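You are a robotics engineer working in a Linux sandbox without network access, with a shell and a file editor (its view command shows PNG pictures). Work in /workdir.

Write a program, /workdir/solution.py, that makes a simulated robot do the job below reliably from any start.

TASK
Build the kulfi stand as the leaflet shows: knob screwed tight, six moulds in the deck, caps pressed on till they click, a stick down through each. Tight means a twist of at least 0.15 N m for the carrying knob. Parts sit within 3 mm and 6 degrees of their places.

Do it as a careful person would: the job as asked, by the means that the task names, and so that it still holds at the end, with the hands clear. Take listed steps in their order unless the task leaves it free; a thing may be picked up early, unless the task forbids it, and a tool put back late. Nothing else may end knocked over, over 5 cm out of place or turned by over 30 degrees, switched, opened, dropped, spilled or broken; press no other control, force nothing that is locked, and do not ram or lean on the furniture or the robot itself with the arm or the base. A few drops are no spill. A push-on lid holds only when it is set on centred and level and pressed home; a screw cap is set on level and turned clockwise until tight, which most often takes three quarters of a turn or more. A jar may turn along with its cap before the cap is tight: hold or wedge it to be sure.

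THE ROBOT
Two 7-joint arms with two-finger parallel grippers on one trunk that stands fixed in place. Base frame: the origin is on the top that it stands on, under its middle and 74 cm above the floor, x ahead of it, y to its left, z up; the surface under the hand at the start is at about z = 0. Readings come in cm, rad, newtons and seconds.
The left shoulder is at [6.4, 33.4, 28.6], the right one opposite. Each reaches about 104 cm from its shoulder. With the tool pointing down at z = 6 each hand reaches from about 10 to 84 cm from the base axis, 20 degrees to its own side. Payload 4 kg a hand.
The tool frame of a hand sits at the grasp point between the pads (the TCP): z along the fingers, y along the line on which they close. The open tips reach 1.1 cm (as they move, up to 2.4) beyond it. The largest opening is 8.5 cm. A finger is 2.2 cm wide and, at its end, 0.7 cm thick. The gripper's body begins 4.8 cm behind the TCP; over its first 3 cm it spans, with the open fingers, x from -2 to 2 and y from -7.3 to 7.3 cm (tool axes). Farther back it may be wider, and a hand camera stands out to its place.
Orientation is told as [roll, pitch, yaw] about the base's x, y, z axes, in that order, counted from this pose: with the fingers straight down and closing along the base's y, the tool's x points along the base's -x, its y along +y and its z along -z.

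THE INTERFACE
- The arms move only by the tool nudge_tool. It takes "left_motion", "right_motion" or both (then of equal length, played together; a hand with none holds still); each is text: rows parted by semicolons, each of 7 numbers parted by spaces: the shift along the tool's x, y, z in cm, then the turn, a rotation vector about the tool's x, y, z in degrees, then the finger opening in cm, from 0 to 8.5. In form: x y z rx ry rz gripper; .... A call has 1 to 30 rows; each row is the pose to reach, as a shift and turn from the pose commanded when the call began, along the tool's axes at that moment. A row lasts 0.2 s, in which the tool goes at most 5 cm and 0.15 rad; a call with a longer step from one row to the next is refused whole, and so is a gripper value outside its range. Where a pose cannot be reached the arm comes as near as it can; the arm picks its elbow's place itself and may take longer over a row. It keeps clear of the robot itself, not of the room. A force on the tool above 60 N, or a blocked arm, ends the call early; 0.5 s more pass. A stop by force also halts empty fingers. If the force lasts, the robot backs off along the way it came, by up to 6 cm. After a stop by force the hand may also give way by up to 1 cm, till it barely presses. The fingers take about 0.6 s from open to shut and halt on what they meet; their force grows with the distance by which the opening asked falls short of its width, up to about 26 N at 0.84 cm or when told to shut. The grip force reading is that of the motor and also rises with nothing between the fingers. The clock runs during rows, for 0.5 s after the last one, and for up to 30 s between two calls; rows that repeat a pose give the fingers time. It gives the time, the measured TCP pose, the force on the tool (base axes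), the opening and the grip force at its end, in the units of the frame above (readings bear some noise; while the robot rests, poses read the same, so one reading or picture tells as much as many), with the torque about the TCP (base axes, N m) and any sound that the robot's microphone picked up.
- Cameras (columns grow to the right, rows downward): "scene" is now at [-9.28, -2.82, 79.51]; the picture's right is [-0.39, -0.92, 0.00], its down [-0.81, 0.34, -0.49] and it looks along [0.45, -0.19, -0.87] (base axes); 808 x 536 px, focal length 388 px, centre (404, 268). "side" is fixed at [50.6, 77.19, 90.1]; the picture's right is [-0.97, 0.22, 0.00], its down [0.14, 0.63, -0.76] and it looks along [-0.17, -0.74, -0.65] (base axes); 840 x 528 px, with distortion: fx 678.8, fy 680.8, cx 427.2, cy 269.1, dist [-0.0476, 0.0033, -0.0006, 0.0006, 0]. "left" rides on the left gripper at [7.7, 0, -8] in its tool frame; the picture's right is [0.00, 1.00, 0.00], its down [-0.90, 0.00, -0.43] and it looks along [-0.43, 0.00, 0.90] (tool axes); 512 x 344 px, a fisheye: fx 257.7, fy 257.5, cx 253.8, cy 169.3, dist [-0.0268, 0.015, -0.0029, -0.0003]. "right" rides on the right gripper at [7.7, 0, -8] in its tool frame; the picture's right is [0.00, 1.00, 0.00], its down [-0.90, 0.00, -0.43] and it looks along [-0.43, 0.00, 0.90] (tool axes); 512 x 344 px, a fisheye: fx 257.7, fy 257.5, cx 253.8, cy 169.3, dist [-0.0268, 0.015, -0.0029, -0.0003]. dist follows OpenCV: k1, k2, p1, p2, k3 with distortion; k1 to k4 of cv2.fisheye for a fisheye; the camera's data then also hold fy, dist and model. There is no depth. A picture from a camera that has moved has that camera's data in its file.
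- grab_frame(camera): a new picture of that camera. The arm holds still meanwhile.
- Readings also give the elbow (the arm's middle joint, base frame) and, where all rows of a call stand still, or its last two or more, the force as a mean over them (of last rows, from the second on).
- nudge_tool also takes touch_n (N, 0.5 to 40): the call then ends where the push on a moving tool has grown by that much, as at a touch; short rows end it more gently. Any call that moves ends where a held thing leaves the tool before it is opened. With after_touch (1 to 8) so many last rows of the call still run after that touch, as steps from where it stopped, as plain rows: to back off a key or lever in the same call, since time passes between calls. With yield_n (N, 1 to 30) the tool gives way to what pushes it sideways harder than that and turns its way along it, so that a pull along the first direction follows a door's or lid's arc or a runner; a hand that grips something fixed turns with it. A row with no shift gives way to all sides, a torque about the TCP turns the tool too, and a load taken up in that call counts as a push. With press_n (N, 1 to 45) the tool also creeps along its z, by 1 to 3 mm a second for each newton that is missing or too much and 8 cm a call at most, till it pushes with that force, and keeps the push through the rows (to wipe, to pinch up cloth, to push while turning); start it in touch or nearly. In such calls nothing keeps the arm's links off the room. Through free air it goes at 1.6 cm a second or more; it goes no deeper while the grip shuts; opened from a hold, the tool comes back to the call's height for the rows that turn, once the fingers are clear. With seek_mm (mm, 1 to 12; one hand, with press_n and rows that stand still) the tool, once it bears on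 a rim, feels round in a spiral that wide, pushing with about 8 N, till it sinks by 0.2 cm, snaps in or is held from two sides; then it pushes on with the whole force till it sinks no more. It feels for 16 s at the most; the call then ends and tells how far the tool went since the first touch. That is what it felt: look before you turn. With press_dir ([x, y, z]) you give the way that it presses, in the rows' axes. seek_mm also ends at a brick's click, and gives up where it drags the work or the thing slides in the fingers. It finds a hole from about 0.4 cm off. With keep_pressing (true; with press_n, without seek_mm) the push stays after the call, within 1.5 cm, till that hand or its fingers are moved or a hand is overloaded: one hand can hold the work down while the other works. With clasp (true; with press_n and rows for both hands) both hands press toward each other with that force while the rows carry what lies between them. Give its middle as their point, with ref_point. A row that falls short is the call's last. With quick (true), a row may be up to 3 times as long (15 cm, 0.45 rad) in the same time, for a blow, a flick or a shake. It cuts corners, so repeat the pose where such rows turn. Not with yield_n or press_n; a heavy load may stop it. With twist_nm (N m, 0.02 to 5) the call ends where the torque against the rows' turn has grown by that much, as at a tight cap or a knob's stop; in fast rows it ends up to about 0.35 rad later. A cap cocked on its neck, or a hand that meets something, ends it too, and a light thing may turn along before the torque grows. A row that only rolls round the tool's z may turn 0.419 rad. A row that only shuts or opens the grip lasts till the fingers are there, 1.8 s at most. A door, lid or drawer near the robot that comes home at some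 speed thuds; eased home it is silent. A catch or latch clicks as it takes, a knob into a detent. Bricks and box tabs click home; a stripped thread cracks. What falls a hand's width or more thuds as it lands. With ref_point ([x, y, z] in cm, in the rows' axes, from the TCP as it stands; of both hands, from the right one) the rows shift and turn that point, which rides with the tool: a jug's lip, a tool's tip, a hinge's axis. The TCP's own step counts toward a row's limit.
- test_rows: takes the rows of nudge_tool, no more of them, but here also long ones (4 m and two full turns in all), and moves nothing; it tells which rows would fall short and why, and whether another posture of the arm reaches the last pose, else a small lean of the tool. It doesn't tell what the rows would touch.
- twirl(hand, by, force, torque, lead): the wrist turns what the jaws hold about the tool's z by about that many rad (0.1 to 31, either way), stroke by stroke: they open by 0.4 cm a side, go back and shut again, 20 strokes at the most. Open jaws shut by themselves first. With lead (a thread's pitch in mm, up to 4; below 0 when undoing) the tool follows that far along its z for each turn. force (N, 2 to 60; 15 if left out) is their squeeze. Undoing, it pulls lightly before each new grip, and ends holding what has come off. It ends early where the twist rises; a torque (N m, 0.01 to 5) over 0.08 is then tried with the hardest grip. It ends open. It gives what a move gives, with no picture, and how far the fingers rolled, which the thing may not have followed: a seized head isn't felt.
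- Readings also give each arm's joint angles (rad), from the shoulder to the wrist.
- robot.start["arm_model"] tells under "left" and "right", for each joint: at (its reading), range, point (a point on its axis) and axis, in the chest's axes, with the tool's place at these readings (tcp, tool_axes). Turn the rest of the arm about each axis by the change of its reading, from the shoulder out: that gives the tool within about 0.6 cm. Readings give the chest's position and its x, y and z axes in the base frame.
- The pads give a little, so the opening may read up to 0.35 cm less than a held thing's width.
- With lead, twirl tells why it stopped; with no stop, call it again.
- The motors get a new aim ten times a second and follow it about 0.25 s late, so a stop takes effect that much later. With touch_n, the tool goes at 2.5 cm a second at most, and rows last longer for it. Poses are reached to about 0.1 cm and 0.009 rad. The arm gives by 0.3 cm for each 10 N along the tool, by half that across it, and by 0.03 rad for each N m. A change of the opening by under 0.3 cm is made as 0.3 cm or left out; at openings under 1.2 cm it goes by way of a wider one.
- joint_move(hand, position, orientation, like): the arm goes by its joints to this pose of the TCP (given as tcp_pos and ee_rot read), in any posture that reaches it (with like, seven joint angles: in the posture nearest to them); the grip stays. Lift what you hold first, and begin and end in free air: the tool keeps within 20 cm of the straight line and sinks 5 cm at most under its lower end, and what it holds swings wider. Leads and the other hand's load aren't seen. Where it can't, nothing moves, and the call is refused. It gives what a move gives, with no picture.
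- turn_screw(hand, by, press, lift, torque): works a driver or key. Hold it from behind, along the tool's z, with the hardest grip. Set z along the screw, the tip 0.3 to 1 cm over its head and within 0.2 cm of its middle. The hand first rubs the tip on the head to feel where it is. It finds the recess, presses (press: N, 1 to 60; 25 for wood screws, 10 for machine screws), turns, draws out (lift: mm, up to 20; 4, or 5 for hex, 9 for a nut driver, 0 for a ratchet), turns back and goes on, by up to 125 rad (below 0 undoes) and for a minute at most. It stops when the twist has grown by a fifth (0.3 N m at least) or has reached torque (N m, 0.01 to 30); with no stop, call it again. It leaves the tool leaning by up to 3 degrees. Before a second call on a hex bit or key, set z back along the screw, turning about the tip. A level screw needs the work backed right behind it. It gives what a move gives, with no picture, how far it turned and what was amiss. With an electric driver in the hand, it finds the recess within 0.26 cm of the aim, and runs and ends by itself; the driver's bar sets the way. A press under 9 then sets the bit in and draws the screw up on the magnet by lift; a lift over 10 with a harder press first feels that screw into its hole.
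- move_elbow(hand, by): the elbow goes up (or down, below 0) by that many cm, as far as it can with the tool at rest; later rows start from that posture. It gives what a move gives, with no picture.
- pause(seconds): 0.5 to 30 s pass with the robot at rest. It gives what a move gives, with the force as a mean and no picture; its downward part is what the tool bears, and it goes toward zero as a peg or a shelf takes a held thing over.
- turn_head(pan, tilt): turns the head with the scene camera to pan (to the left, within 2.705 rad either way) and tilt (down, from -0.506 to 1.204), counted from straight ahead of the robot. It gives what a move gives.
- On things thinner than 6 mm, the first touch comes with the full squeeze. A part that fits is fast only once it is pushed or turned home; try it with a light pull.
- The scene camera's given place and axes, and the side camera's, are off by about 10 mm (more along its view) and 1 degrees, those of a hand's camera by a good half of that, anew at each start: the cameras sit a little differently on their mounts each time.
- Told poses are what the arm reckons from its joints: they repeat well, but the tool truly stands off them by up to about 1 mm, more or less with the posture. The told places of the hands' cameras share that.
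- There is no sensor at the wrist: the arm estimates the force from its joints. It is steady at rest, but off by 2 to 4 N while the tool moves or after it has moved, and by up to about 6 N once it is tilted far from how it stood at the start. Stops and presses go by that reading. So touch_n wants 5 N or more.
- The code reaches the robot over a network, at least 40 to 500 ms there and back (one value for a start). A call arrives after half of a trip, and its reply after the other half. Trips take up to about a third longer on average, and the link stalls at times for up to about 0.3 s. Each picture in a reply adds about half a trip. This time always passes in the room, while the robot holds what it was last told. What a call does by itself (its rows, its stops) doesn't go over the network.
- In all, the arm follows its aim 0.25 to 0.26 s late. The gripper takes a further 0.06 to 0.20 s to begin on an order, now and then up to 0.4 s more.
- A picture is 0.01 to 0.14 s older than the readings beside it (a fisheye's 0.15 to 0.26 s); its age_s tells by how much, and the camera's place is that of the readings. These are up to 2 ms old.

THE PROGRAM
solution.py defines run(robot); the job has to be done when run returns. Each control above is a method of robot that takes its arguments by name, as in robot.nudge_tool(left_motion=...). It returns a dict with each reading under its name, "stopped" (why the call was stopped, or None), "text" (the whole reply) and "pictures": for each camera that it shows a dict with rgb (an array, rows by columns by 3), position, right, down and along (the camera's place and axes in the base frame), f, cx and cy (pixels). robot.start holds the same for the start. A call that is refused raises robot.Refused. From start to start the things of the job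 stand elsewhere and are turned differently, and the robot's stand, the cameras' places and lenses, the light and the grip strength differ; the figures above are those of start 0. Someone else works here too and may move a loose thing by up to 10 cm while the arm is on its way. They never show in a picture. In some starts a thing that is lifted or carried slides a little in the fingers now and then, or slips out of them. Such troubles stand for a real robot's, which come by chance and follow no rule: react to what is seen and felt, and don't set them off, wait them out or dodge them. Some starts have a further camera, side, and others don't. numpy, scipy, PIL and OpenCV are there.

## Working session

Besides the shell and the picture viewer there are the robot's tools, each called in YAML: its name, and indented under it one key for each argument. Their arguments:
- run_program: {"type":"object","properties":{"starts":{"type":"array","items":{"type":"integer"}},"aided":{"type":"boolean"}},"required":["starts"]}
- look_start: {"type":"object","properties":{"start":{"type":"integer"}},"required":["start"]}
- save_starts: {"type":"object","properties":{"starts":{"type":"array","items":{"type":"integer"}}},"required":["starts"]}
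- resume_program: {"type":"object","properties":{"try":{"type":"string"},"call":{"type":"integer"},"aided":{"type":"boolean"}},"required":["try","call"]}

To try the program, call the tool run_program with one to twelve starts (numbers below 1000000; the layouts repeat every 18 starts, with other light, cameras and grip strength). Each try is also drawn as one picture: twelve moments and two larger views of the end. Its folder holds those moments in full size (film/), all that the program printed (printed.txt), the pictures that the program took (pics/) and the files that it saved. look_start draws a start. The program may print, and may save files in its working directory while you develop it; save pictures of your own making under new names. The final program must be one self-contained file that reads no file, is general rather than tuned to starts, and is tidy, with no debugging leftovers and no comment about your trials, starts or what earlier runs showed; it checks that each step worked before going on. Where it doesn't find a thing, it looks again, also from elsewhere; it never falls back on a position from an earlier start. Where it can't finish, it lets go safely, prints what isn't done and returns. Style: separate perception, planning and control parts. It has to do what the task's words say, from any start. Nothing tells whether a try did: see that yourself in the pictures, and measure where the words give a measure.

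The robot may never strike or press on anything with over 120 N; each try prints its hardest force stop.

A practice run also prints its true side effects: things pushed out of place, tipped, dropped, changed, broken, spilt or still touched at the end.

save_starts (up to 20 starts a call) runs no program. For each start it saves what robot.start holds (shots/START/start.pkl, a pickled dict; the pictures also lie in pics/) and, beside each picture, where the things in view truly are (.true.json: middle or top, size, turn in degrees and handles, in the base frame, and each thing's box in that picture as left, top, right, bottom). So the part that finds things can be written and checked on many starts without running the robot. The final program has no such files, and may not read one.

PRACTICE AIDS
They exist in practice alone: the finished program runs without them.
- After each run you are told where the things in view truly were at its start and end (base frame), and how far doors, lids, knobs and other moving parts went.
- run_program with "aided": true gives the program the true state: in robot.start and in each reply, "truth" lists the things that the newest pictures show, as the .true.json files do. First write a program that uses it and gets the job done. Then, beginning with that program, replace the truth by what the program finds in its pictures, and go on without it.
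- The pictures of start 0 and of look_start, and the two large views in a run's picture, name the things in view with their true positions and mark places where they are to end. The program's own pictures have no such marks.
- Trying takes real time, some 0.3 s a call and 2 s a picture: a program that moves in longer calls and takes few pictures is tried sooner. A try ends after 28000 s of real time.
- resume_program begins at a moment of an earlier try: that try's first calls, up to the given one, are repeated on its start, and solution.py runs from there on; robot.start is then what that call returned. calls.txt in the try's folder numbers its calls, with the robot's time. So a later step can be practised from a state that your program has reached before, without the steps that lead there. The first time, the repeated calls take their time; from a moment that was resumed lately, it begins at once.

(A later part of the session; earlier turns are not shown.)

```bash
cd /workdir && ls && wc -l src/*.py && cat mk.sh && cat src/a_head.py src/b_see.py
```

```text
base.py
cal_r0.npy
ds.py
e1.py
e2.py
e3.py
ed.py
kin0.py
lg.sh
lib.py
m1.py
m2.py
m3.py
mk.sh
p1.py
p2.py
p3.py
p4.py
picof.py
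pics
runs
shots
show.py
solution.py
src
src_v1
start0
t_blk.py
t_cal.py
t_col.py
t_find.py
t_gr.py
t_kn.py
t_kn2.py
t_map.py
t_plan.py
t_resc.py
t_ring.py
t_sl.py
t_stat.py
t_stray.py
t_v.py
t_v2.py
t_v3.py
t_v4.py
t_x.py
v
vis0.py
x_drop.py
  187 src/a_head.py
  186 src/b_see.py
  175 src/c_find.py
  127 src/c_stray.py
  301 src/d_scene.py
  394 src/e_plan.py
  171 src/f_control.py
  408 src/g_job.py
   88 src/z_dev.py
 2037 total
#!/bin/bash
cd /workdir
if [ "$1" = final ]; then cat src/[a-y]_*.py > solution.py; else cat src/[a-z]_*.py > solution.py; fi
python -c "import ast;ast.parse(open('solution.py').read())" && python -m pyflakes solution.py 2>/dev/null; wc -l solution.py
"""Builds the kulfi stand: deck, knob, six moulds, six caps, six sticks.

Lengths are in cm, angles in rad, forces in N; places are in the base frame.
The file has four parts: perception, planning, control, and the job that joins them.
"""
from contextlib import suppress
from dataclasses import dataclass, field, replace
from functools import cache
from itertools import chain, islice, product

import cv2
import numpy as np
from scipy.ndimage import distance_transform_edt, map_coordinates, maximum_filter
from scipy.optimize import least_squares
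from scipy.spatial.transform import Rotation

UP = np.array([0.0, 0.0, 1.0])
HANDS = ("right", "left")


# ======================================================================================
# The parts and the hand
# ======================================================================================

@dataclass(frozen=True)
class Kind:
    """A kind of part. Heights count from its foot."""
    name: str
    count: int
    radius: float          # its outline is a drum of this radius ...
    low: float             # ... from this height ...
    high: float            # ... to this one
    tiers: tuple           # (radius, top) of the drums that it fills
    width: float = 0.0     # across the place where it is gripped
    grip: float = 0.0      # height of the TCP when it is gripped
    opening: float = 0.0   # of the fingers round it
    taper: float = 0.0     # by which the radius of the first drum shrinks toward the foot

    @property
    def height(self):
        return max(top for _, top in self.tiers)

    @property
    def length(self):
        """Of the first drum."""
        return self.tiers[0][1]

    def radius_at(self, height):
        return self.tiers[0][0] - self.taper * (1 - height / self.length)


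BASE = Kind("base", 1, 9.2, 0.0, 0.6, ((9.2, 0.6), (1.1, 8.8)))
DECK = Kind("deck", 1, 9.2, 0.0, 0.3, ((9.2, 0.3), (1.15, 2.2)), 2.27, 2.9, 4.5)
KNOB = Kind("knob", 1, 1.45, 0.3, 2.65, ((1.5, 2.8),), 3.0, 3.1, 4.8)
MOULD = Kind("mould", 6, 2.15, 8.5, 8.5, ((2.2, 8.5),), 4.3, 8.7, 6.0, taper=0.93)
CAP = Kind("cap", 6, 2.47, 0.0, 1.0, ((2.5, 1.0), (0.8, 2.0)), 1.57, 3.55, 3.6)
BLOCK = Kind("block", 1, 8.1, 0.0, 4.0, ((1.9, 4.0),))
STICK = Kind("stick", 6, 0.3, 0.0, 13.5, ((0.3, 13.5),), 0.58, 13.2, 2.4)

HOLE_RADIUS, HOLE_RING = 1.925, 6.58
BLOCK_HALF = np.array([4.0, 7.0])
BLOCK_HOLES = np.array(list(product((-2.0, 2.0), (-4.5, 0.0, 4.5))))
STICK_FOOT, STICK_TOP = 0.6, 14.1

# Height of a part's foot where it first meets the stand, and where it is home.
ENTRY = {DECK: 8.8, KNOB: 8.8, MOULD: 5.7, CAP: 9.0, STICK: 10.3}
HOME = {DECK: 5.4, KNOB: 7.6, MOULD: 0.6, CAP: 8.3, STICK: 1.0}
TIGHT = 0.15

# The robot's pedestals and mast as upright drums: x, y, radius, top.
MAST = (-0.5, 0.0)
TRUNK = np.array([(6.0, -33.0, 5.0, 40.0), (6.0, 33.0, 5.0, 40.0), (*MAST, 4.5, 80.0)])


class Trouble(Exception):
    """A step has not worked and may be tried again."""


class Hopeless(Exception):
    """The job can't go on."""


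def wrap(angle, period=2 * np.pi):
    return (angle + period / 2) % period - period / 2


def unit(angle):
    return np.stack([np.cos(angle), np.sin(angle)], axis=-1)


def normed(vectors):
    return vectors / (np.linalg.norm(vectors, axis=-1, keepdims=True) + 1e-12)


def turned(points, angle):
    """Points of the plane, turned about the origin."""
    c, s = np.cos(angle), np.sin(angle)
    return np.asarray(points, float) @ np.array([[c, s], [-s, c]])


def at_height(xy, z):
    xy = np.asarray(xy, float)
    return np.concatenate([xy, np.broadcast_to(z, xy.shape[:-1])[..., None]], axis=-1)


def distance(a, b):
    return float(np.linalg.norm(np.asarray(a)[:2] - np.asarray(b)[:2]))


def hole_offsets(yaw):
    return HOLE_RING * unit(yaw + np.arange(6) * np.pi / 3)


def tip_reach(opening):
    """How far the fingertips stand beyond the TCP."""
    return 2.4 - 5.7 * (1 - np.cos(np.arcsin((opening / 2 - 0.62) / 5.7)))


def finger_boxes(opening):
    """Boxes (low corner, high corner, tool frame) round the pads and links of both fingers."""
    inner, tip = opening / 2, tip_reach(opening)
    one = [((-1.1, inner, tip - 2.0), (1.1, inner + 0.8, tip)),
           ((-1.1, inner, tip - 3.8), (1.1, inner + 1.5, tip - 2.0)),
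           ((-2.0, inner, tip - 6.0), (2.0, inner + 3.1, tip - 3.8)),
           ((-2.0, 0.0, -9.0), (2.0, 6.2 + opening / 7.7, tip - 6.0))]
    other = [((a[0], -b[1], a[2]), (b[0], -a[1], b[2])) for a, b in one]
    return one + other


def box_points(box, spacing):
    axes = [np.linspace(a, b, int(np.ceil((b - a) / spacing)) + 1) for a, b in zip(*box)]
    return np.array(list(product(*axes)))


@dataclass
class Pose:
    """Place of the TCP and the tool's axes as columns."""
    pos: np.ndarray
    axes: np.ndarray

    @staticmethod
    def pointing(pos, heading, lean=0.0):
        """Fingers down with the camera's side toward heading, then leant toward that side."""
        turn = Rotation.from_euler("ZXY", [heading, np.pi, lean])
        return Pose(np.array(pos, float), turn.as_matrix())

    @property
    def heading(self):
        return float(np.arctan2(self.axes[0, 1], -self.axes[1, 1]))

    @property
    def lean(self):
        return float(np.arctan2(self.axes[2, 0], -self.axes[2, 2]))

    def shifted(self, by):
        return Pose(self.pos + by, self.axes)

    def levelled(self):
        return Pose.pointing(self.pos, self.heading)

    def raised(self, by):
        return self.shifted(by * UP)

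    def turn_to(self, other):
        """The rotation vector, about the own axes, that leads to another pose."""
        return Rotation.from_matrix(self.axes.T @ other.axes).as_rotvec()

    def toward(self, other, share):
        turn = Rotation.from_rotvec(share * self.turn_to(other)).as_matrix()
        return Pose(self.pos + share * (other.pos - self.pos), self.axes @ turn)

    def line_to(self, other, step=4.0):
        """Evenly spaced poses up to another one, each within a row's reach of the last."""
        steps = max(np.linalg.norm(other.pos - self.pos) / step, np.linalg.norm(self.turn_to(other)) / 0.13)
        count = max(int(np.ceil(steps)), 1)
        return [self.toward(other, k / count) for k in range(1, count + 1)]

    def at(self, xy=None, z=None):
        xy = self.pos[:2] if xy is None else xy
        return Pose(at_height(xy, self.pos[2] if z is None else z), self.axes)

    def place(self, points):
        return self.pos + np.asarray(points) @ self.axes.T

    def local(self, points):
        return (np.asarray(points) - self.pos) @ self.axes


# ======================================================================================
# Perception
# ======================================================================================

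class Eye:
    """What is learnt about one hand camera: how it sits on its mount and how it shows the table."""

    def __init__(self):
        self.mount = np.zeros(6)
        self.table_colours = []

    def table_colour(self, rgb):
        """The table is the bluest thing in view; its colour is the reference for all others."""
        pixels = cv2.blur(rgb, (5, 5))[::4, ::4].reshape(-1, 3)
        pixels = pixels[pixels.mean(axis=1) > 0.6 * np.median(pixels)]
        redness = pixels[:, 0] / (pixels[:, 2] + 1)
        if len(self.table_colours) < 9:
            self.table_colours.append(np.median(pixels[redness < np.percentile(redness, 25)], axis=0))
        return np.median(self.table_colours, axis=0)

    def calibrate(self, groups):
        """Finds the mount's error that makes the rays of each group of sightings meet."""
        groups = [g for g in groups if len(g) > 1 and any(s.lens.eye is self for s in g)]
        if not groups:
            return
        used = [s for group in groups for s in group]
        index = np.repeat(np.arange(len(groups)), [len(group) for group in groups])
        own = np.array([s.lens.eye is self for s in used])
        origins = np.array([s.lens.told.pos for s in used])
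        axes = np.array([s.lens.told.axes for s in used])
        rays = np.array([s.ray for s in used])
        heights = np.array([s.z for s in used])
        places = np.array([s.xy for s in used])
        weight = 1 / (np.array([s.error for s in used]) + np.where(own, 0.0, 0.4))

        def residuals(mount):
            origin = origins + axes @ mount[:3]
            ray = np.einsum("nij,nj->ni", axes, Rotation.from_rotvec(mount[3:]).apply(rays))
            hits = origin[:, :2] + ray[:, :2] * ((heights - origin[:, 2]) / ray[:, 2])[:, None]
            hits = np.where(own[:, None], hits, places)
            mean = np.stack([np.bincount(index, weight ** 2 * h) for h in hits.T], axis=1)
            mean /= np.bincount(index, weight ** 2)[:, None]
            misses = (hits - mean[index]) * weight[:, None]
            return np.concatenate([misses.ravel(), mount[:3] / 0.8, mount[3:] / 0.015])

        for loss, scale in (("soft_l1", 2.0), ("cauchy", 1.5)):
            self.mount = least_squares(residuals, self.mount, loss=loss, f_scale=scale,
                                       x_scale=[1, 1, 1, 0.02, 0.02, 0.02]).x


class Lens:
    """The geometry of one fisheye picture."""

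    def __init__(self, picture, eye):
        u, _, vt = np.linalg.svd(np.array([picture["right"], picture["down"], picture["along"]]).T)
        self.told = Pose(np.array(picture["position"], float), u @ vt)
        self.focal = np.array([picture["f"], picture["fy"]])
        self.centre = np.array([picture["cx"], picture["cy"]])
        self.bend = [*np.asarray(picture["dist"])[3::-1], 1.0]
        self.eye = eye

    @property
    def pose(self):
        turn = Rotation.from_rotvec(self.eye.mount[3:]).as_matrix()
        return Pose(self.told.place(self.eye.mount[:3]), self.told.axes @ turn)

    def project(self, points):
        local = self.pose.local(points)
        off_axis = np.maximum(np.hypot(local[..., 0], local[..., 1]), 1e-9)
        angle = np.minimum(np.arctan2(off_axis, local[..., 2]), 1.6)
        bent = angle * np.polyval(self.bend, angle ** 2)
        return self.centre + self.focal * local[..., :2] * (bent / off_axis)[..., None]

    def blank(self, image, points, margin=6):
        """Sets the part of an image to 0 that a convex body covers."""
        hull = cv2.convexHull(self.project(points).astype(np.int32))
        cv2.fillConvexPoly(image, hull, 0)
        cv2.polylines(image, [hull], True, 0, margin)


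class View:
    """A hand camera's picture in colours relative to the table, without the fingers."""

    RIM = 1.07

    def __init__(self, picture, eye, tool, opening):
        self.lens = Lens(picture, eye)
        self.tool = tool
        rgb = np.asarray(picture["rgb"], np.float32)
        self.image = cv2.GaussianBlur(rgb / eye.table_colour(rgb).astype(np.float32), (0, 0), 0.8)
        rows, columns = np.indices(rgb.shape[:2])
        off_centre = np.linalg.norm((np.dstack([columns, rows]) - self.lens.centre) / self.lens.focal, axis=2)
        self.valid = (off_centre < self.RIM).astype(np.uint8)
        self.valid = cv2.erode(self.valid, np.ones((7, 7), np.uint8), borderValue=0)
        for box in finger_boxes(opening):
            self.hide(tool.place(box_points(box, 2.0)))

    def hide(self, points):
        self.lens.blank(self.valid, points)

    def covers(self, point):
        """Whether a point is in the picture and is seen steeply enough."""
        eye = self.lens.pose.pos
        return distance(eye, point) < 1.3 * (eye[2] - point[2]) and self.sample(point[None, None])[1].item()

    @property
    def middle(self):
        """The middle of what the picture shows of the table."""
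        eye = self.lens.pose.pos
        return eye[:2] - 0.3 * eye[2] * unit(self.tool.heading)

    def sample(self, points):
        """Colours at a two-dimensional array of points, and whether each is in view."""
        pixels = self.lens.project(points).astype(np.float32)
        colours = cv2.remap(self.image, pixels, None, cv2.INTER_CUBIC, borderMode=cv2.BORDER_REPLICATE)
        return np.maximum(colours, 0), cv2.remap(self.valid, pixels, None, cv2.INTER_NEAREST) > 0


def warmth(colours):
    """0 for the table, about 0.4 for grey and black, 1 for wood and 1.6 for the caps."""
    return np.log((colours[..., 0] + 0.05) / (colours[..., 2] + 0.04))


def is_table(colours):
    green = np.log((colours[..., 1] + 0.05) / (colours[..., 2] + 0.05))
    return (warmth(colours) < 0.16) & (green < 0.1) & (colours.mean(axis=-1) > 0.3)


class Plan:
    """A view redrawn from straight above, true to scale at one height."""

    def __init__(self, view, z, centre, half, coarse=False):
        eye = view.lens.pose.pos
        drop = eye[2] - z
        self.step = 0.5 if coarse else float(np.clip(np.hypot(drop, distance(eye, centre)) / 200, 0.1, 0.22))
        self.ticks = np.arange(-half, half, self.step)
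        self.xy = np.asarray(centre) + np.dstack(np.meshgrid(self.ticks, self.ticks, indexing="ij"))
        self.colours, self.valid = view.sample(at_height(self.xy, z))
        self.valid &= np.linalg.norm(self.xy - eye[:2], axis=2) < 1.35 * drop
        self.warmth = warmth(self.colours)
        self.light = self.colours.mean(axis=2)

    def kernel(self, radius):
        ticks = np.arange(-int(radius / self.step) - 1, int(radius / self.step) + 2) * self.step
        x, y = np.meshgrid(ticks, ticks, indexing="ij")
        return np.hypot(x, y), np.arctan2(y, x)

    @staticmethod
    def spread(values, kernel):
        return cv2.filter2D(values.astype(np.float32), -1, kernel.astype(np.float32),
                            borderType=cv2.BORDER_CONSTANT)

    def average(self, values, kernel):
        """The mean of what is seen under a kernel; what isn't seen counts as table."""
        return self.spread(values * self.valid, kernel / kernel.sum())

    def edge_field(self):
        """Doubled direction of the edges, of length near 1 wherever there is an edge at all."""
        logs = cv2.GaussianBlur(np.log(self.colours + 0.1), (0, 0), 0.8)
        gx, gy = np.gradient(logs, axis=(0, 1))
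        power = (gx ** 2 + gy ** 2).sum(axis=2)
        floor = 5 * np.median(power[self.valid]) if self.valid.any() else 1.0
        scale = self.valid / (power + floor + 1e-9)
        return (gx ** 2 - gy ** 2).sum(axis=2) * scale, 2 * (gx * gy).sum(axis=2) * scale

    def rings(self, radius):
        """For each cell, the share of a circle round it that runs along edges."""
        across, along = self.edge_field()
        span, angle = self.kernel(radius + 3 * self.step)
        ring = np.exp(-0.5 * ((span - radius) / (0.8 * self.step)) ** 2)
        ring /= ring.sum()
        return self.spread(across, ring * np.cos(2 * angle)) + self.spread(along, ring * np.sin(2 * angle))

    def band(self, cell, inner, outer, values):
        """The values seen between two radii round a cell."""
        reach = int(outer / self.step) + 1
        near = tuple(slice(max(c - reach, 0), c + reach + 1) for c in cell)
        span = np.linalg.norm(self.xy[near] - self.xy[cell], axis=2)
        return values[near][self.valid[near] & (span >= inner) & (span <= outer)]

    def peaks(self, score, least, apart):
        top = maximum_filter(score, int(2 * apart / self.step) | 1)
        cells = [tuple(c) for c in np.argwhere((score == top) & (score > least))]
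        return sorted(cells, key=lambda c: -score[c])
```

```bash
cd /workdir && cat src/c_find.py
```

```text
@dataclass
class Sighting:
    """One fit of a thing's outline. It is kept as a ray, so it profits from later calibration."""
    kind: Kind
    lens: Lens
    ray: np.ndarray
    z: float
    yaw: float
    growth: float
    support: float
    seen: float
    pixel: float

    @property
    def xy(self):
        pose = self.lens.pose
        way = pose.axes @ self.ray
        return (pose.pos + way * (self.z - pose.pos[2]) / way[2])[:2]

    @property
    def error(self):
        stretch = self.ray @ self.ray / (self.lens.told.pos[2] - self.z)
        return (0.03 + 0.0015 * stretch) / self.seen

    @property
    def good(self):
        """The outline has the right size, give or take the blur, and lies on edges nearly all round."""
        least = {DECK: 0.45, KNOB: 0.58, BLOCK: 0.6}.get(self.kind, 0.7)
        slack = 0.08 + 0.02 * self.kind.radius
        return self.support > least and -2.2 * self.pixel - slack < self.growth < self.pixel + slack


def drum_outline(radius, count, centre=(0.0, 0.0), hollow=False):
    """Points, outward normals and the side on which the material lies."""
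    normals = unit(np.arange(count) * 2 * np.pi / count)
    return centre + radius * normals, -normals if hollow else normals


def outline_of(kind):
    """Points of a kind's outline about its middle, and their normals away from the material."""
    if kind is BLOCK:
        points, normals = [], []
        for axis, side in product((0, 1), (-1, 1)):
            edge = np.zeros((int(5 * BLOCK_HALF[1 - axis]), 2))
            edge[:, 1 - axis] = np.linspace(-0.9, 0.9, len(edge)) * BLOCK_HALF[1 - axis]
            edge[:, axis] = side * BLOCK_HALF[axis]
            points.append(edge)
            normals.append(np.tile(side * np.eye(2)[axis], (len(edge), 1)))
        return np.vstack(points), np.vstack(normals)
    drums = [drum_outline(kind.radius, 160 if kind.radius > 5 else 72)]
    if kind is DECK:
        drums += [drum_outline(HOLE_RADIUS, 40, centre, hollow=True) for centre in hole_offsets(0.0)]
    return np.vstack([d[0] for d in drums]), np.vstack([d[1] for d in drums])


def edge_strength(kind, slope):
    """How well a change of colour, going outward, suits the outline of a kind."""
    bluer, brighter = slope @ [-0.6, 0.0, 1.0], slope.mean(axis=-1)
    if kind in (CAP, BLOCK):
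        return bluer
    if kind is MOULD:
        return brighter
    if kind is KNOB:
        return np.maximum(bluer, brighter)
    return np.linalg.norm(slope, axis=-1)


def fit_outline(view, kind, xy, foot=0.0, yaw=0.0, slack=0.5):
    """Lays the outline of a kind onto the edges near a guess. None if too little of it is in view."""
    points, normals = outline_of(kind)
    eye = view.lens.pose.pos
    middle = foot + (kind.low + kind.high) / 2
    pixel = np.linalg.norm(at_height(xy, middle) - eye) / view.lens.focal[0]
    state = np.array([*xy, yaw, 0.0])
    for reach in (max(slack, 3 * pixel), max(slack / 2, 2.5 * pixel), 2.2 * pixel, 2.2 * pixel):
        arms, outward = turned(points, state[2]), turned(normals, state[2])
        rim = state[:2] + arms + state[3] * outward
        far_side = ((rim - eye[:2]) * outward).sum(axis=1) > 0
        steps = np.linspace(-reach, reach, int(6 * reach / pixel) | 1)
        probes = at_height(rim[:, None] + steps[:, None] * outward[:, None],
                           foot + np.where(far_side, kind.high, kind.low)[:, None])
        colours, valid = view.sample(probes)
        valid = valid.all(axis=1)
        if kind is CAP:
            valid &= warmth(colours[:, -1]) < 1.2
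        if valid.mean() < 0.3:
            return None
        strength = edge_strength(kind, np.gradient(colours, steps, axis=1)) * pixel
        best = strength.argmax(axis=1)
        peak = strength.max(axis=1)
        ridge = np.maximum(strength - 0.7 * peak[:, None], 0) * (abs(steps - steps[best, None]) < 1.5 * pixel)
        shift = (ridge * steps).sum(axis=1) / (ridge.sum(axis=1) + 1e-9)
        usable = valid & (peak > 0.02) & (best > 0) & (best < len(steps) - 1)
        turning = arms[:, 0] * outward[:, 1] - arms[:, 1] * outward[:, 0]
        design = np.column_stack([outward, turning, np.ones(len(rim))])
        weight = usable.astype(float)
        for scale in np.geomspace(reach, 0.4 * pixel, 6):
            change = np.linalg.solve((design.T * weight) @ design + np.diag([0.01, 0.01, 0.01, 0.3]),
                                     (design.T * weight) @ shift)
            miss = shift - design @ change
            weight = usable / (1 + (miss / scale) ** 2)
        state += change
    support = (usable & (abs(miss) < 0.8 * pixel + 0.02)).sum() / valid.sum()
    ray = view.lens.pose.local(at_height(state[:2], middle))
    return Sighting(kind, view.lens, ray, middle, state[2], state[3], support, valid.mean(), pixel)


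def middle_of(values):
    return np.median(values) if len(values) else np.nan


def guess_caps(plan):
    for cell in plan.peaks(plan.rings(CAP.radius), 0.35, 2.0):
        if middle_of(plan.band(cell, 0.9, 2.1, plan.warmth)) > 1.15 and \
                middle_of(plan.band(cell, 2.9, 3.6, plan.warmth)) < 0.7:
            yield plan.xy[cell], 0.0


def guess_moulds(plan):
    for cell in plan.peaks(plan.rings(MOULD.radius), 0.35, 2.0):
        if middle_of(plan.band(cell, 0.0, 1.8, plan.light)) < 0.6 and \
                0.1 < middle_of(plan.band(cell, 0.0, 1.8, plan.warmth)) < 0.75:
            yield plan.xy[cell], 0.0


def guess_knobs(plan):
    span, _ = plan.kernel(3.2)
    inside, outside = span < 1.4, (span > 2.2) & (span < 3.2)
    shade = np.log(plan.light + 0.1) - 1.5 * np.clip(plan.warmth, 0, 0.35)
    score = plan.average(shade, outside) - plan.average(shade, inside)
    for cell in plan.peaks(score * plan.valid, 0.45, 2.0):
        if 0.15 < middle_of(plan.band(cell, 0.0, 1.2, plan.warmth)) < 0.6:
            yield plan.xy[cell], 0.0


def guess_discs(plan, holed):
    """The base and the deck are equally large; the deck has six holes."""
    rim, holes = plan.rings(BASE.radius), plan.rings(HOLE_RADIUS)
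    yaws = np.radians(np.arange(0, 60, 2))
    for cell in plan.peaks(rim, 0.25, 3.0)[:6]:
        cells = np.array(cell) + np.array([hole_offsets(yaw) for yaw in yaws]) / plan.step
        score = map_coordinates(holes, np.moveaxis(cells, -1, 0), order=1).mean(axis=1)
        if holed == (score.max() > 0.2) and 0.15 < middle_of(plan.band(cell, 2.0, 8.5, plan.warmth)) < 0.6:
            yield plan.xy[cell], yaws[score.argmax()] * holed


def guess_blocks(plan):
    wood = (plan.warmth > 0.7) & (plan.warmth < 1.35)
    span, angle = plan.kernel(11.0)
    yaws = np.radians(np.arange(-90, 90, 6))
    scores = []
    for yaw in yaws:
        beyond = (abs(span[..., None] * unit(angle - yaw)) - BLOCK_HALF).max(axis=2)
        scores.append(plan.average(wood, beyond < 0) - plan.average(wood, (beyond > 0.5) & (beyond < 2.5)))
    scores = np.array(scores)
    for cell in plan.peaks(scores.max(axis=0) * plan.valid, 0.5, 6.0):
        yield plan.xy[cell], yaws[scores[:, cell[0], cell[1]].argmax()]


GUESSES = {CAP: guess_caps, MOULD: guess_moulds, KNOB: guess_knobs, BLOCK: guess_blocks,
           BASE: lambda plan: guess_discs(plan, False), DECK: lambda plan: guess_discs(plan, True)}


def find(view, kind, centre, half, foot=0.0):
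    """All upright things of a kind whose middle lies within half of centre."""
    coarse = kind is BLOCK
    plan = Plan(view, foot + (kind.low + kind.high) / 2, centre, half + kind.radius + 1.5, coarse)
    found = []
    for xy, yaw in GUESSES[kind](plan):
        fit = fit_outline(view, kind, xy, foot, yaw, slack=1.2 if coarse else 0.5)
        if fit and fit.good and fit.seen > 0.5 and all(distance(fit.xy, other.xy) > 1.0 for other in found):
            found.append(fit)
    return found
```

```bash
cd /workdir && cat src/c_stray.py src/d_scene.py
```

```text
def ramp(values, low, high):
    """-1 at low and beyond, 1 at high and beyond."""
    return np.clip(2 * (values - low) / (high - low) - 1, -1, 1)


def likeness(kind, colours):
    """From -1 to 1: how well colours suit a stick, a cap or a lying mould."""
    warm, red = warmth(colours), np.log((colours[..., 0] + 0.05) / (colours[..., 1] + 0.05))
    if kind is MOULD:
        return np.minimum(ramp(warm, 0.1, 0.28), ramp(warm, 0.8, 0.6))
    if kind is CAP:
        return np.minimum(ramp(warm, 0.7, 1.1), ramp(red, 0.45, 0.65))
    return np.minimum(ramp(warm, 0.42, 0.66), ramp(maximum_filter(red, 3), 0.7, 0.55))


class Trail:
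    """Where some views show the colour of a kind, leaving out what known things account for."""

    INSET = {STICK: 0.0, CAP: 0.05, MOULD: 0.25}   # the flanks of a mould mirror the table
    LOOKALIKES = {STICK: (STICK, BLOCK), CAP: (CAP, BLOCK), MOULD: (BASE, DECK, KNOB, MOULD)}

    def __init__(self, kind, views, known, ground):
        self.kind, self.lenses = kind, [view.lens for view in views]
        self.colour, self.specks = [], []
        for view in views:
            seen = view.valid.copy()
            for thing in known:
                if thing.kind in self.LOOKALIKES[kind]:
                    view.lens.blank(seen, thing.hull(), 3)
            if kind is MOULD:
                seen &= ground.bare_in(view)
            self.colour.append(likeness(kind, view.image) * seen)
            red = view.image[..., 0] + 0.02
            self.specks.append(1 - red / cv2.morphologyEx(red, cv2.MORPH_CLOSE, np.ones((11, 11), np.uint8)))

    def read(self, maps, k, points):
        columns, rows = np.moveaxis(self.lenses[k].project(points).round().astype(int), -1, 0)
        height, width = maps[k].shape
        return maps[k][rows.clip(0, height - 1), columns.clip(0, width - 1)]

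    def cloud(self, spots):
        """The points over some spots that have the colour in most of the views that show them."""
        points = np.vstack([at_height(spots, z) for z in np.arange(0.3, 13.0, 0.4)])
        pro, contra = np.zeros(len(points)), np.zeros(len(points))
        for k in range(len(self.lenses)):
            votes = self.read(self.colour, k, points)
            pro, contra = pro + np.maximum(votes, 0), contra + np.maximum(-votes, 0)
            possible = contra < pro + 1.5
            points, pro, contra = points[possible], pro[possible], contra[possible]
        return points[pro - 2 * contra > 1.5]

    def silhouettes(self, eye, middles, axes):
        """For many poses: points of the outline seen from the eye, their normals, and the length that each stands for."""
        kind, axes = self.kind, axes[:, None]
        sight = normed(middles - eye)[:, None]
        side = normed(np.cross(axes, sight) + 1e-9)
        ahead, facing = np.cross(sight, side), (axes * sight).sum(axis=2, keepdims=True)
        bulge = np.cross(side, axes) * -np.sign(facing)
        heights = (np.arange(0.5, 1.5 * kind.length) / np.ceil(1.5 * kind.length - 0.5) * kind.length)[:, None]
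        points, normals, lengths = [], [], []
        for sign, end in ((-1, 0.0), (1, kind.length)):
            points.append((heights - kind.length / 2) * axes + sign * kind.radius_at(heights) * side)
            normals.append(sign * side + 0 * heights)
            lengths.append(np.sqrt(1.0001 - facing ** 2) * kind.length / len(heights) + 0 * heights)
            count = int(4 * kind.radius_at(end))
            across, out = unit(np.arange(0.5, count) * np.pi / count).T[..., None]
            points.append(sign * kind.length / 2 * axes + kind.radius_at(end) * (across * side + sign * out * bulge))
            tangent = across * abs(facing) * side + sign * out * ahead
            normals.append(normed(tangent))
            lengths.append(np.linalg.norm(tangent, axis=2, keepdims=True) * kind.radius_at(end) * np.pi / count)
        points, normals = middles[:, None] + np.hstack(points), np.hstack(normals)
        return points - self.INSET[kind] * normals, normals, np.hstack(lengths)[..., 0]

    def score(self, middles, axes):
        """For many poses: near 1 where the colour fills the outline and ends at it.

        A mould more likely lies than stands, and a cap more likely is level than not.
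        The faces of a cap are told apart by its dark hole, which on one face is up in the boss.
        """
        total, shown = np.zeros(len(middles)), np.zeros(len(middles))
        for k, lens in enumerate(self.lenses):
            eye = lens.pose.pos
            points, normals, lengths = self.silhouettes(eye, middles, axes)
            shares = lengths / lengths.sum(axis=1, keepdims=True) / 2
            for reach in (0.2, 0.6):
                inside = self.read(self.colour, k, points - min(reach, self.kind.radius) * normals)
                outside = self.read(self.colour, k, points + reach * normals)
                total += (shares * (2 * inside - outside) / 3).sum(axis=1)
                shown += (shares * (inside != 0)).sum(axis=1)
            if self.kind is MOULD:
                total -= 0.2 * axes[:, 2] ** 2
            if self.kind is CAP:
                boss_seen = ((eye - middles) * axes).sum(axis=1, keepdims=True) > 0
                total += 0.4 * self.read(self.specks, k, middles + np.where(boss_seen, 1.4, 0.35) * axes)
                total -= 0.05 * np.hypot(axes[:, 0], axes[:, 1])
        return total / (0.7 * shown + 0.3 * len(self.lenses))

    def follow(self, spots):
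        """The pose over some spots that suits the views best, as its score, middle and axis; or None."""
        cloud, kind, random = self.cloud(spots), self.kind, np.random.default_rng(0)
        if len(cloud) < 8:
            return None
        pairs = cloud[random.integers(len(cloud), size=(2, 60000))]
        spans = np.linalg.norm(pairs[0] - pairs[1], axis=1) / max(kind.length, 2 * kind.radius)
        pairs = pairs[:, np.argsort(np.maximum(abs(spans - 0.65), 0.35), kind="stable")[:1500]]
        middles, axes = pairs.mean(axis=0), normed(pairs[0] - pairs[1] + 1e-6)
        if kind is CAP:
            axes = normed(random.normal(size=axes.shape) * [1, 1, 6])
        for spread in np.geomspace(0.6, 0.03, 24):
            best = np.argsort(-self.score(middles, axes))[:max(int(60 * spread), 8)]
            parents = np.resize(best, 240)
            noise = spread * random.normal(size=(240, 7)) * (np.arange(240) >= len(best))[:, None]
            middles = middles[parents] + noise[:, :3] + 0.25 * kind.length * noise[:, 3:4] * axes[parents]
            axes = normed(axes[parents] + 2.5 * noise[:, 4:] / max(kind.length, 2 * kind.radius))
            axes[-16:] *= -1
        scores = self.score(middles, axes)
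        best = scores.argmax()
        return scores[best], middles[best], axes[best]

    def stick_stands(self, hole):
        """Whether a stick rises from a hole, straight or a little askew."""
        slants = at_height(list(product(np.linspace(-0.06, 0.06, 5), repeat=2)), 1.0)
        points = hole + slants[:, None] * np.linspace(0.1, 0.95, 12)[:, None] * (STICK_TOP - hole[2])
        votes = np.hstack([self.read(self.colour, k, points) for k in range(len(self.lenses))])
        return (votes.sum(axis=1) / ((votes != 0).sum(axis=1) + 4)).max() > 0.25


@dataclass(eq=False)
class Thing:
    """A part where it is thought to be. Its riders go along when it moves."""
    kind: Kind
    xy: np.ndarray
    yaw: float = 0.0
    foot: float = 0.0
    built: bool = False
    merit: float = 0.0
    riders: list = field(default_factory=list)
    axis: np.ndarray = field(default_factory=UP.copy)
    astray: bool = False

    def point(self, height):
        """The point of its axis at a height over its foot."""
        return at_height(self.xy, self.foot) + np.multiply.outer(height, self.axis)

    @property
    def top(self):
        """The middle of the outline's upper edge."""
        return self.point(self.kind.high)

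    @property
    def middle(self):
        return self.point(self.kind.length / 2)

    @property
    def tilt(self):
        return float(np.arccos(np.clip(self.axis[2], -1, 1)))

    def holes(self):
        """The places on it that take a further part."""
        if self.kind is BLOCK:
            return self.xy + turned(BLOCK_HOLES, self.yaw)
        return self.xy + hole_offsets(self.yaw) if self.kind is DECK else self.xy[None]

    def free_holes(self):
        return [xy for xy in self.holes() if all(distance(xy, rider.xy) > 2.0 for rider in self.riders)]

    def move(self, xy, turn=0.0):
        for rider in self.riders:
            rider.move(xy + turned(rider.xy - self.xy, turn))
        self.xy, self.yaw = xy, self.yaw + turn

    def take(self, sightings):
        """Moves to where some sightings agree that it is."""
        weight = np.array([s.error for s in sightings]) ** -2
        period = np.pi if self.kind is BLOCK else np.pi / 3
        turn = np.average([wrap(s.yaw - self.yaw, period) for s in sightings], weights=weight)
        self.move(np.average([s.xy for s in sightings], axis=0, weights=weight),
                  turn if self.kind in (BLOCK, DECK) else 0.0)

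    def seen_in(self, view, slack=0.4):
        """The sighting of this thing about where it is thought to be, or None."""
        turns = np.linspace(-0.32, 0.32, 9) if self.kind is DECK else [0.0]
        fits = [fit_outline(view, self.kind, self.xy, self.foot, self.yaw + turn, slack) for turn in turns]
        fits = [fit for fit in fits if fit and fit.good and distance(fit.xy, self.xy) < 1.5 * slack]
        return max(fits, key=lambda fit: fit.support, default=None)

    def gone_from(self, view):
        """Whether the view shows bare table where this thing should be."""
        spots = self.xy + 0.6 * self.kind.radius * unit(np.arange(12) * np.pi / 6)
        colours, valid = view.sample(at_height(spots, self.top[2])[None])
        return (is_table(colours) & valid).mean() > 0.4

    def drums(self):
        """Rows of x, y, radius and top of upright drums that together fill the thing."""
        if self.tilt > 0.15:
            heights = np.linspace(0, self.kind.height, int(self.kind.height) + 1)
            radii = self.kind.radius_at(heights)
            x, y, z = self.point(heights).T
            return np.column_stack([x, y, np.maximum(radii, 0.6), z + radii * np.hypot(*self.axis[:2])])
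        middles = [self.xy]
        if self.kind is BLOCK:
            middles = self.xy + turned(list(product((-2.7, 0, 2.7), np.linspace(-5.7, 5.7, 5))), self.yaw)
        return np.array([(*xy, radius, self.foot + top) for xy in middles for radius, top in self.kind.tiers])

    def gap_to(self, xy):
        drums = self.drums()
        return (np.linalg.norm(np.asarray(xy)[..., None, :] - drums[:, :2], axis=-1) - drums[:, 2]).min(axis=-1)

    def hull(self):
        """Points round the thing."""
        if self.kind is BLOCK:
            corners = self.xy + turned(BLOCK_HALF * list(product((-1, 1), repeat=2)), self.yaw)
            return np.vstack([at_height(corners, z) for z in (0.0, BLOCK.height)])
        ring = unit(np.arange(16) * np.pi / 8) @ np.linalg.svd([self.axis])[2][1:]
        drums = [(self.kind.radius_at(z), z) for z in np.linspace(0, self.kind.length, int(self.kind.length / 2) + 2)]
        return np.vstack([self.point(z) + radius * ring for radius, z in drums + list(self.kind.tiers[1:])])


def stray(kind, middle, axis):
    """A part that has fallen. Ends that are nearly down on the table are taken to lie on it."""
    heights = np.array([0.0, kind.length])
    ends = middle + np.outer(heights - kind.length / 2, axis)
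    if kind is CAP:
        ends[:, 2] -= min(ends[0, 2], 0.0)
    else:
        resting = kind.radius_at(heights) * np.hypot(*axis[:2])
        ends[:, 2] = np.where(ends[:, 2] < resting + 0.35, resting, ends[:, 2])
    thing = Thing(kind, ends[0, :2], foot=ends[0, 2], axis=normed(ends[1] - ends[0]), astray=True)
    return Thing(kind, middle[:2]) if kind is CAP and thing.tilt < 0.3 and thing.foot < 0.3 else thing


def grouped(sightings):
    groups = []
    for sighting in sorted(sightings, key=lambda s: s.error):
        near = [g for g in groups if g[0].kind is sighting.kind and distance(g[0].xy, sighting.xy) < 2.0]
        if near:
            near[0].append(sighting)
        else:
            groups.append([sighting])
    return groups


def agreeing(thing, views):
    """The sightings of a thing, if most of the views that should show it do. Sets its merit."""
    fits = [fit_outline(view, thing.kind, thing.xy, thing.foot, thing.yaw, 0.4)
            for view in views if view.covers(thing.top)]
    fits = [fit for fit in fits if fit and fit.seen > 0.6]
    good = [fit for fit in fits if fit.good and distance(fit.xy, thing.xy) < 3 * fit.error + 0.2]
    thing.merit = sum(fit.support for fit in good) / (len(fits) + 1)
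    return good if len(good) >= max(2, 0.4 * len(fits)) else []


class Ground:
    """Where bare table has been seen, on a grid of 1 cm."""

    CORNER, SHAPE = np.array([-15.0, -115.0]), (105, 200)

    def __init__(self):
        self.xy = self.CORNER + np.moveaxis(np.indices(self.SHAPE), 0, -1)
        self.votes, self.looks = np.zeros(self.SHAPE), np.zeros(self.SHAPE)
        self.under_parts = np.zeros(self.SHAPE, bool)
        self.room = np.full(self.SHAPE, -20.0)
        self.far_edge = np.inf

    def add(self, views, things):
        for view in views:
            eye = view.lens.pose.pos
            colours, valid = view.sample(at_height(self.xy, 0.0))
            valid &= np.linalg.norm(self.xy - eye[:2], axis=2) < 1.3 * eye[2]
            self.votes += valid & is_table(colours)
            self.looks += valid
        for thing in things:
            self.under_parts |= thing.gap_to(self.xy) < 1.5
        bare = (self.votes > 0.2 * self.looks) | self.under_parts
        bare = cv2.medianBlur(bare.astype(np.uint8), 3) > 0
        self.room = np.where(bare, distance_transform_edt(bare) - 0.5, 0.5 - distance_transform_edt(~bare))
        self.far_edge = np.percentile((self.xy[..., 0] * bare).max(axis=0)[bare.any(axis=0)], 90)

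    def bare_in(self, view):
        """The part of a picture in which nothing but table and parts should show."""
        mask = np.zeros_like(view.valid)
        for ring in cv2.findContours((self.room > 1.0).astype(np.uint8), cv2.RETR_EXTERNAL, cv2.CHAIN_APPROX_NONE)[0]:
            edge = at_height(self.CORNER + ring[:, 0, ::-1], 0.0)
            cv2.fillPoly(mask, [view.lens.project(edge).astype(np.int32)], 1)
        for x, y, radius, _ in TRUNK:
            view.lens.blank(mask, box_points(((x - radius, y - radius, 0), (x + radius, y + radius, 22)), 5.0))
        return mask

    def room_at(self, xy):
        """The distance to the edge of the bare table; below 0 beyond it."""
        return map_coordinates(self.room, (xy - self.CORNER).T, order=1, mode="nearest")


class Scene:
    """What is known of the table: the parts on it and the bare places."""

    SOUGHT = (DECK, BASE, BLOCK, MOULD, CAP, KNOB)

    def __init__(self):
        self.things = []
        self.ground = Ground()
        self.groups = []

    def loose(self, kind):
        return [t for t in self.things if t.kind is kind and not t.built]

    def built(self, kind):
        return [t for t in self.things if t.kind is kind and t.built]

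    def missing(self):
        return [kind for kind in (*self.SOUGHT, STICK) if len(self.loose(kind) + self.built(kind)) < kind.count]

    def has_room_for(self, kind, xy, instead_of=None):
        """Whether a thing of this kind could stand at xy without being inside another."""
        core = 0.7 * min(kind.radius, 4.0)
        return all(t.gap_to(xy) > core for t in self.things if t is not instead_of and t.kind is not STICK)

    def calibrate(self, views, groups):
        for eye in dict.fromkeys(view.lens.eye for view in views):
            eye.calibrate(self.groups + groups)

    def discover(self, kind, views):
        """Adds the missing things of a kind that stand on the table in some views; returns them with their sightings."""
        candidates, kept = [], []
        for group in grouped(s for view in views for s in find(view, kind, view.middle, 32)):
            thing = Thing(kind, group[0].xy, group[0].yaw)
            thing.take(group)
            candidates.append((thing, agreeing(thing, views)))
        for thing, sightings in sorted(candidates, key=lambda pair: -pair[0].merit):
            if sightings and kind in self.missing() and self.has_room_for(kind, thing.xy):
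                self.things.append(thing)
                kept.append((thing, sightings))
        return kept

    def chart(self, views):
        """Finds all loose parts anew in the views of a survey."""
        rough = grouped(s for view in views for kind in (MOULD, CAP) for s in find(view, kind, view.middle, 32))
        self.calibrate(views, rough)
        known = {t.kind: t for t in self.loose(BLOCK) + self.loose(BASE)}
        self.things = [t for t in self.things if t.built or t.kind is STICK and not t.astray]
        kept = [pair for kind in self.SOUGHT for pair in self.discover(kind, views)]
        self.calibrate(views, [sightings for _, sightings in kept])
        for thing, sightings in kept:
            if thing.kind in known:
                self.things[self.things.index(thing)] = thing = known[thing.kind]
            thing.take(sightings)
        if not self.loose(STICK) and not self.built(STICK):
            for block in self.loose(BLOCK):
                for xy in block.free_holes():
                    self.add(Thing(STICK, xy, foot=STICK_FOOT), block)
        self.ground.add(views, self.things)
        return [sightings for _, sightings in kept]

    def refine(self, views):
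        """Learns a camera's mount, and the places of the parts, from several close views."""
        found = [(t, agreeing(t, views)) for t in self.things if t.kind is not STICK and not t.astray]
        found = [(thing, sightings) for thing, sightings in found if sightings]
        self.groups += [sightings for _, sightings in found]
        self.calibrate(views, [])
        for thing, sightings in found:
            thing.take(sightings)

    def find_again(self, thing, view):
        """Looks round a thing's place for one like it that isn't known yet, and takes that for it."""
        found = [s for s in find(view, thing.kind, thing.xy, 13.0, thing.foot)
                 if thing.kind is DECK or self.has_room_for(thing.kind, s.xy, instead_of=thing)]
        if found:
            thing.take([min(found, key=lambda s: distance(s.xy, thing.xy))])
        return bool(found)

    def refresh(self, view):
        """Follows loose parts that have been moved since they were last seen."""
        for thing in self.things:
            if thing.kind is not STICK and not thing.built and not thing.astray and view.covers(thing.top) \
                    and thing.gone_from(view) and not thing.seen_in(view):
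                self.find_again(thing, view)

    def confirm(self, thing, view):
        """Whether a view shows a thing about in its place. The place is put right by it."""
        if thing.kind is STICK:
            others = [t for t in self.things if t is not thing]
            return Trail(STICK, [view], others, self.ground).stick_stands(at_height(thing.xy, ENTRY[STICK]))
        fit = thing.seen_in(view)
        if fit:
            thing.take([fit])
        return bool(fit)

    def recognise(self, kind, views):
        """Looks for a missing part upright on the table, back in the block or home on the stand."""
        if kind is STICK:
            trail = Trail(STICK, views, self.things, self.ground)
            for holder in self.loose(BLOCK) + self.built(CAP):
                for xy in holder.free_holes():
                    if trail.stick_stands(at_height(xy, holder.foot + holder.kind.height)):
                        foot = HOME[STICK] if holder.built else STICK_FOOT
                        return self.add(Thing(STICK, xy, foot=foot, built=holder.built), holder)
        elif kind is not CAP:
            for deck in self.built(DECK) if kind is MOULD else []:
                for xy in deck.free_holes():
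                    mould = Thing(MOULD, xy, foot=HOME[MOULD], built=True)
                    if agreeing(mould, views):
                        return self.add(mould, deck)
            for thing, _ in self.discover(kind, views):
                return thing
        return None

    def track(self, kind, views, centre=(0.0, 0.0), reach=np.inf):
        """The fallen part of a kind that some views show within reach of centre, or None."""
        if kind not in Trail.LOOKALIKES:
            return None
        spots = self.ground.CORNER + 0.4 * np.indices((self.ground.SHAPE / 0.4).astype(int)).reshape(2, -1).T
        spots = spots[(self.ground.room_at(spots) > -1.0) & (np.linalg.norm(spots - centre, axis=1) < reach)]
        fit = Trail(kind, views, self.things, self.ground).follow(spots)
        return stray(kind, *fit[1:]) if fit and fit[0] > 0.45 else None

    def add(self, thing, onto=None):
        self.things.append(thing)
        if onto:
            onto.riders.append(thing)
        return thing

    def remove(self, thing):
        self.things.remove(thing)
        for other in self.things:
            if thing in other.riders:
                other.riders.remove(thing)
```

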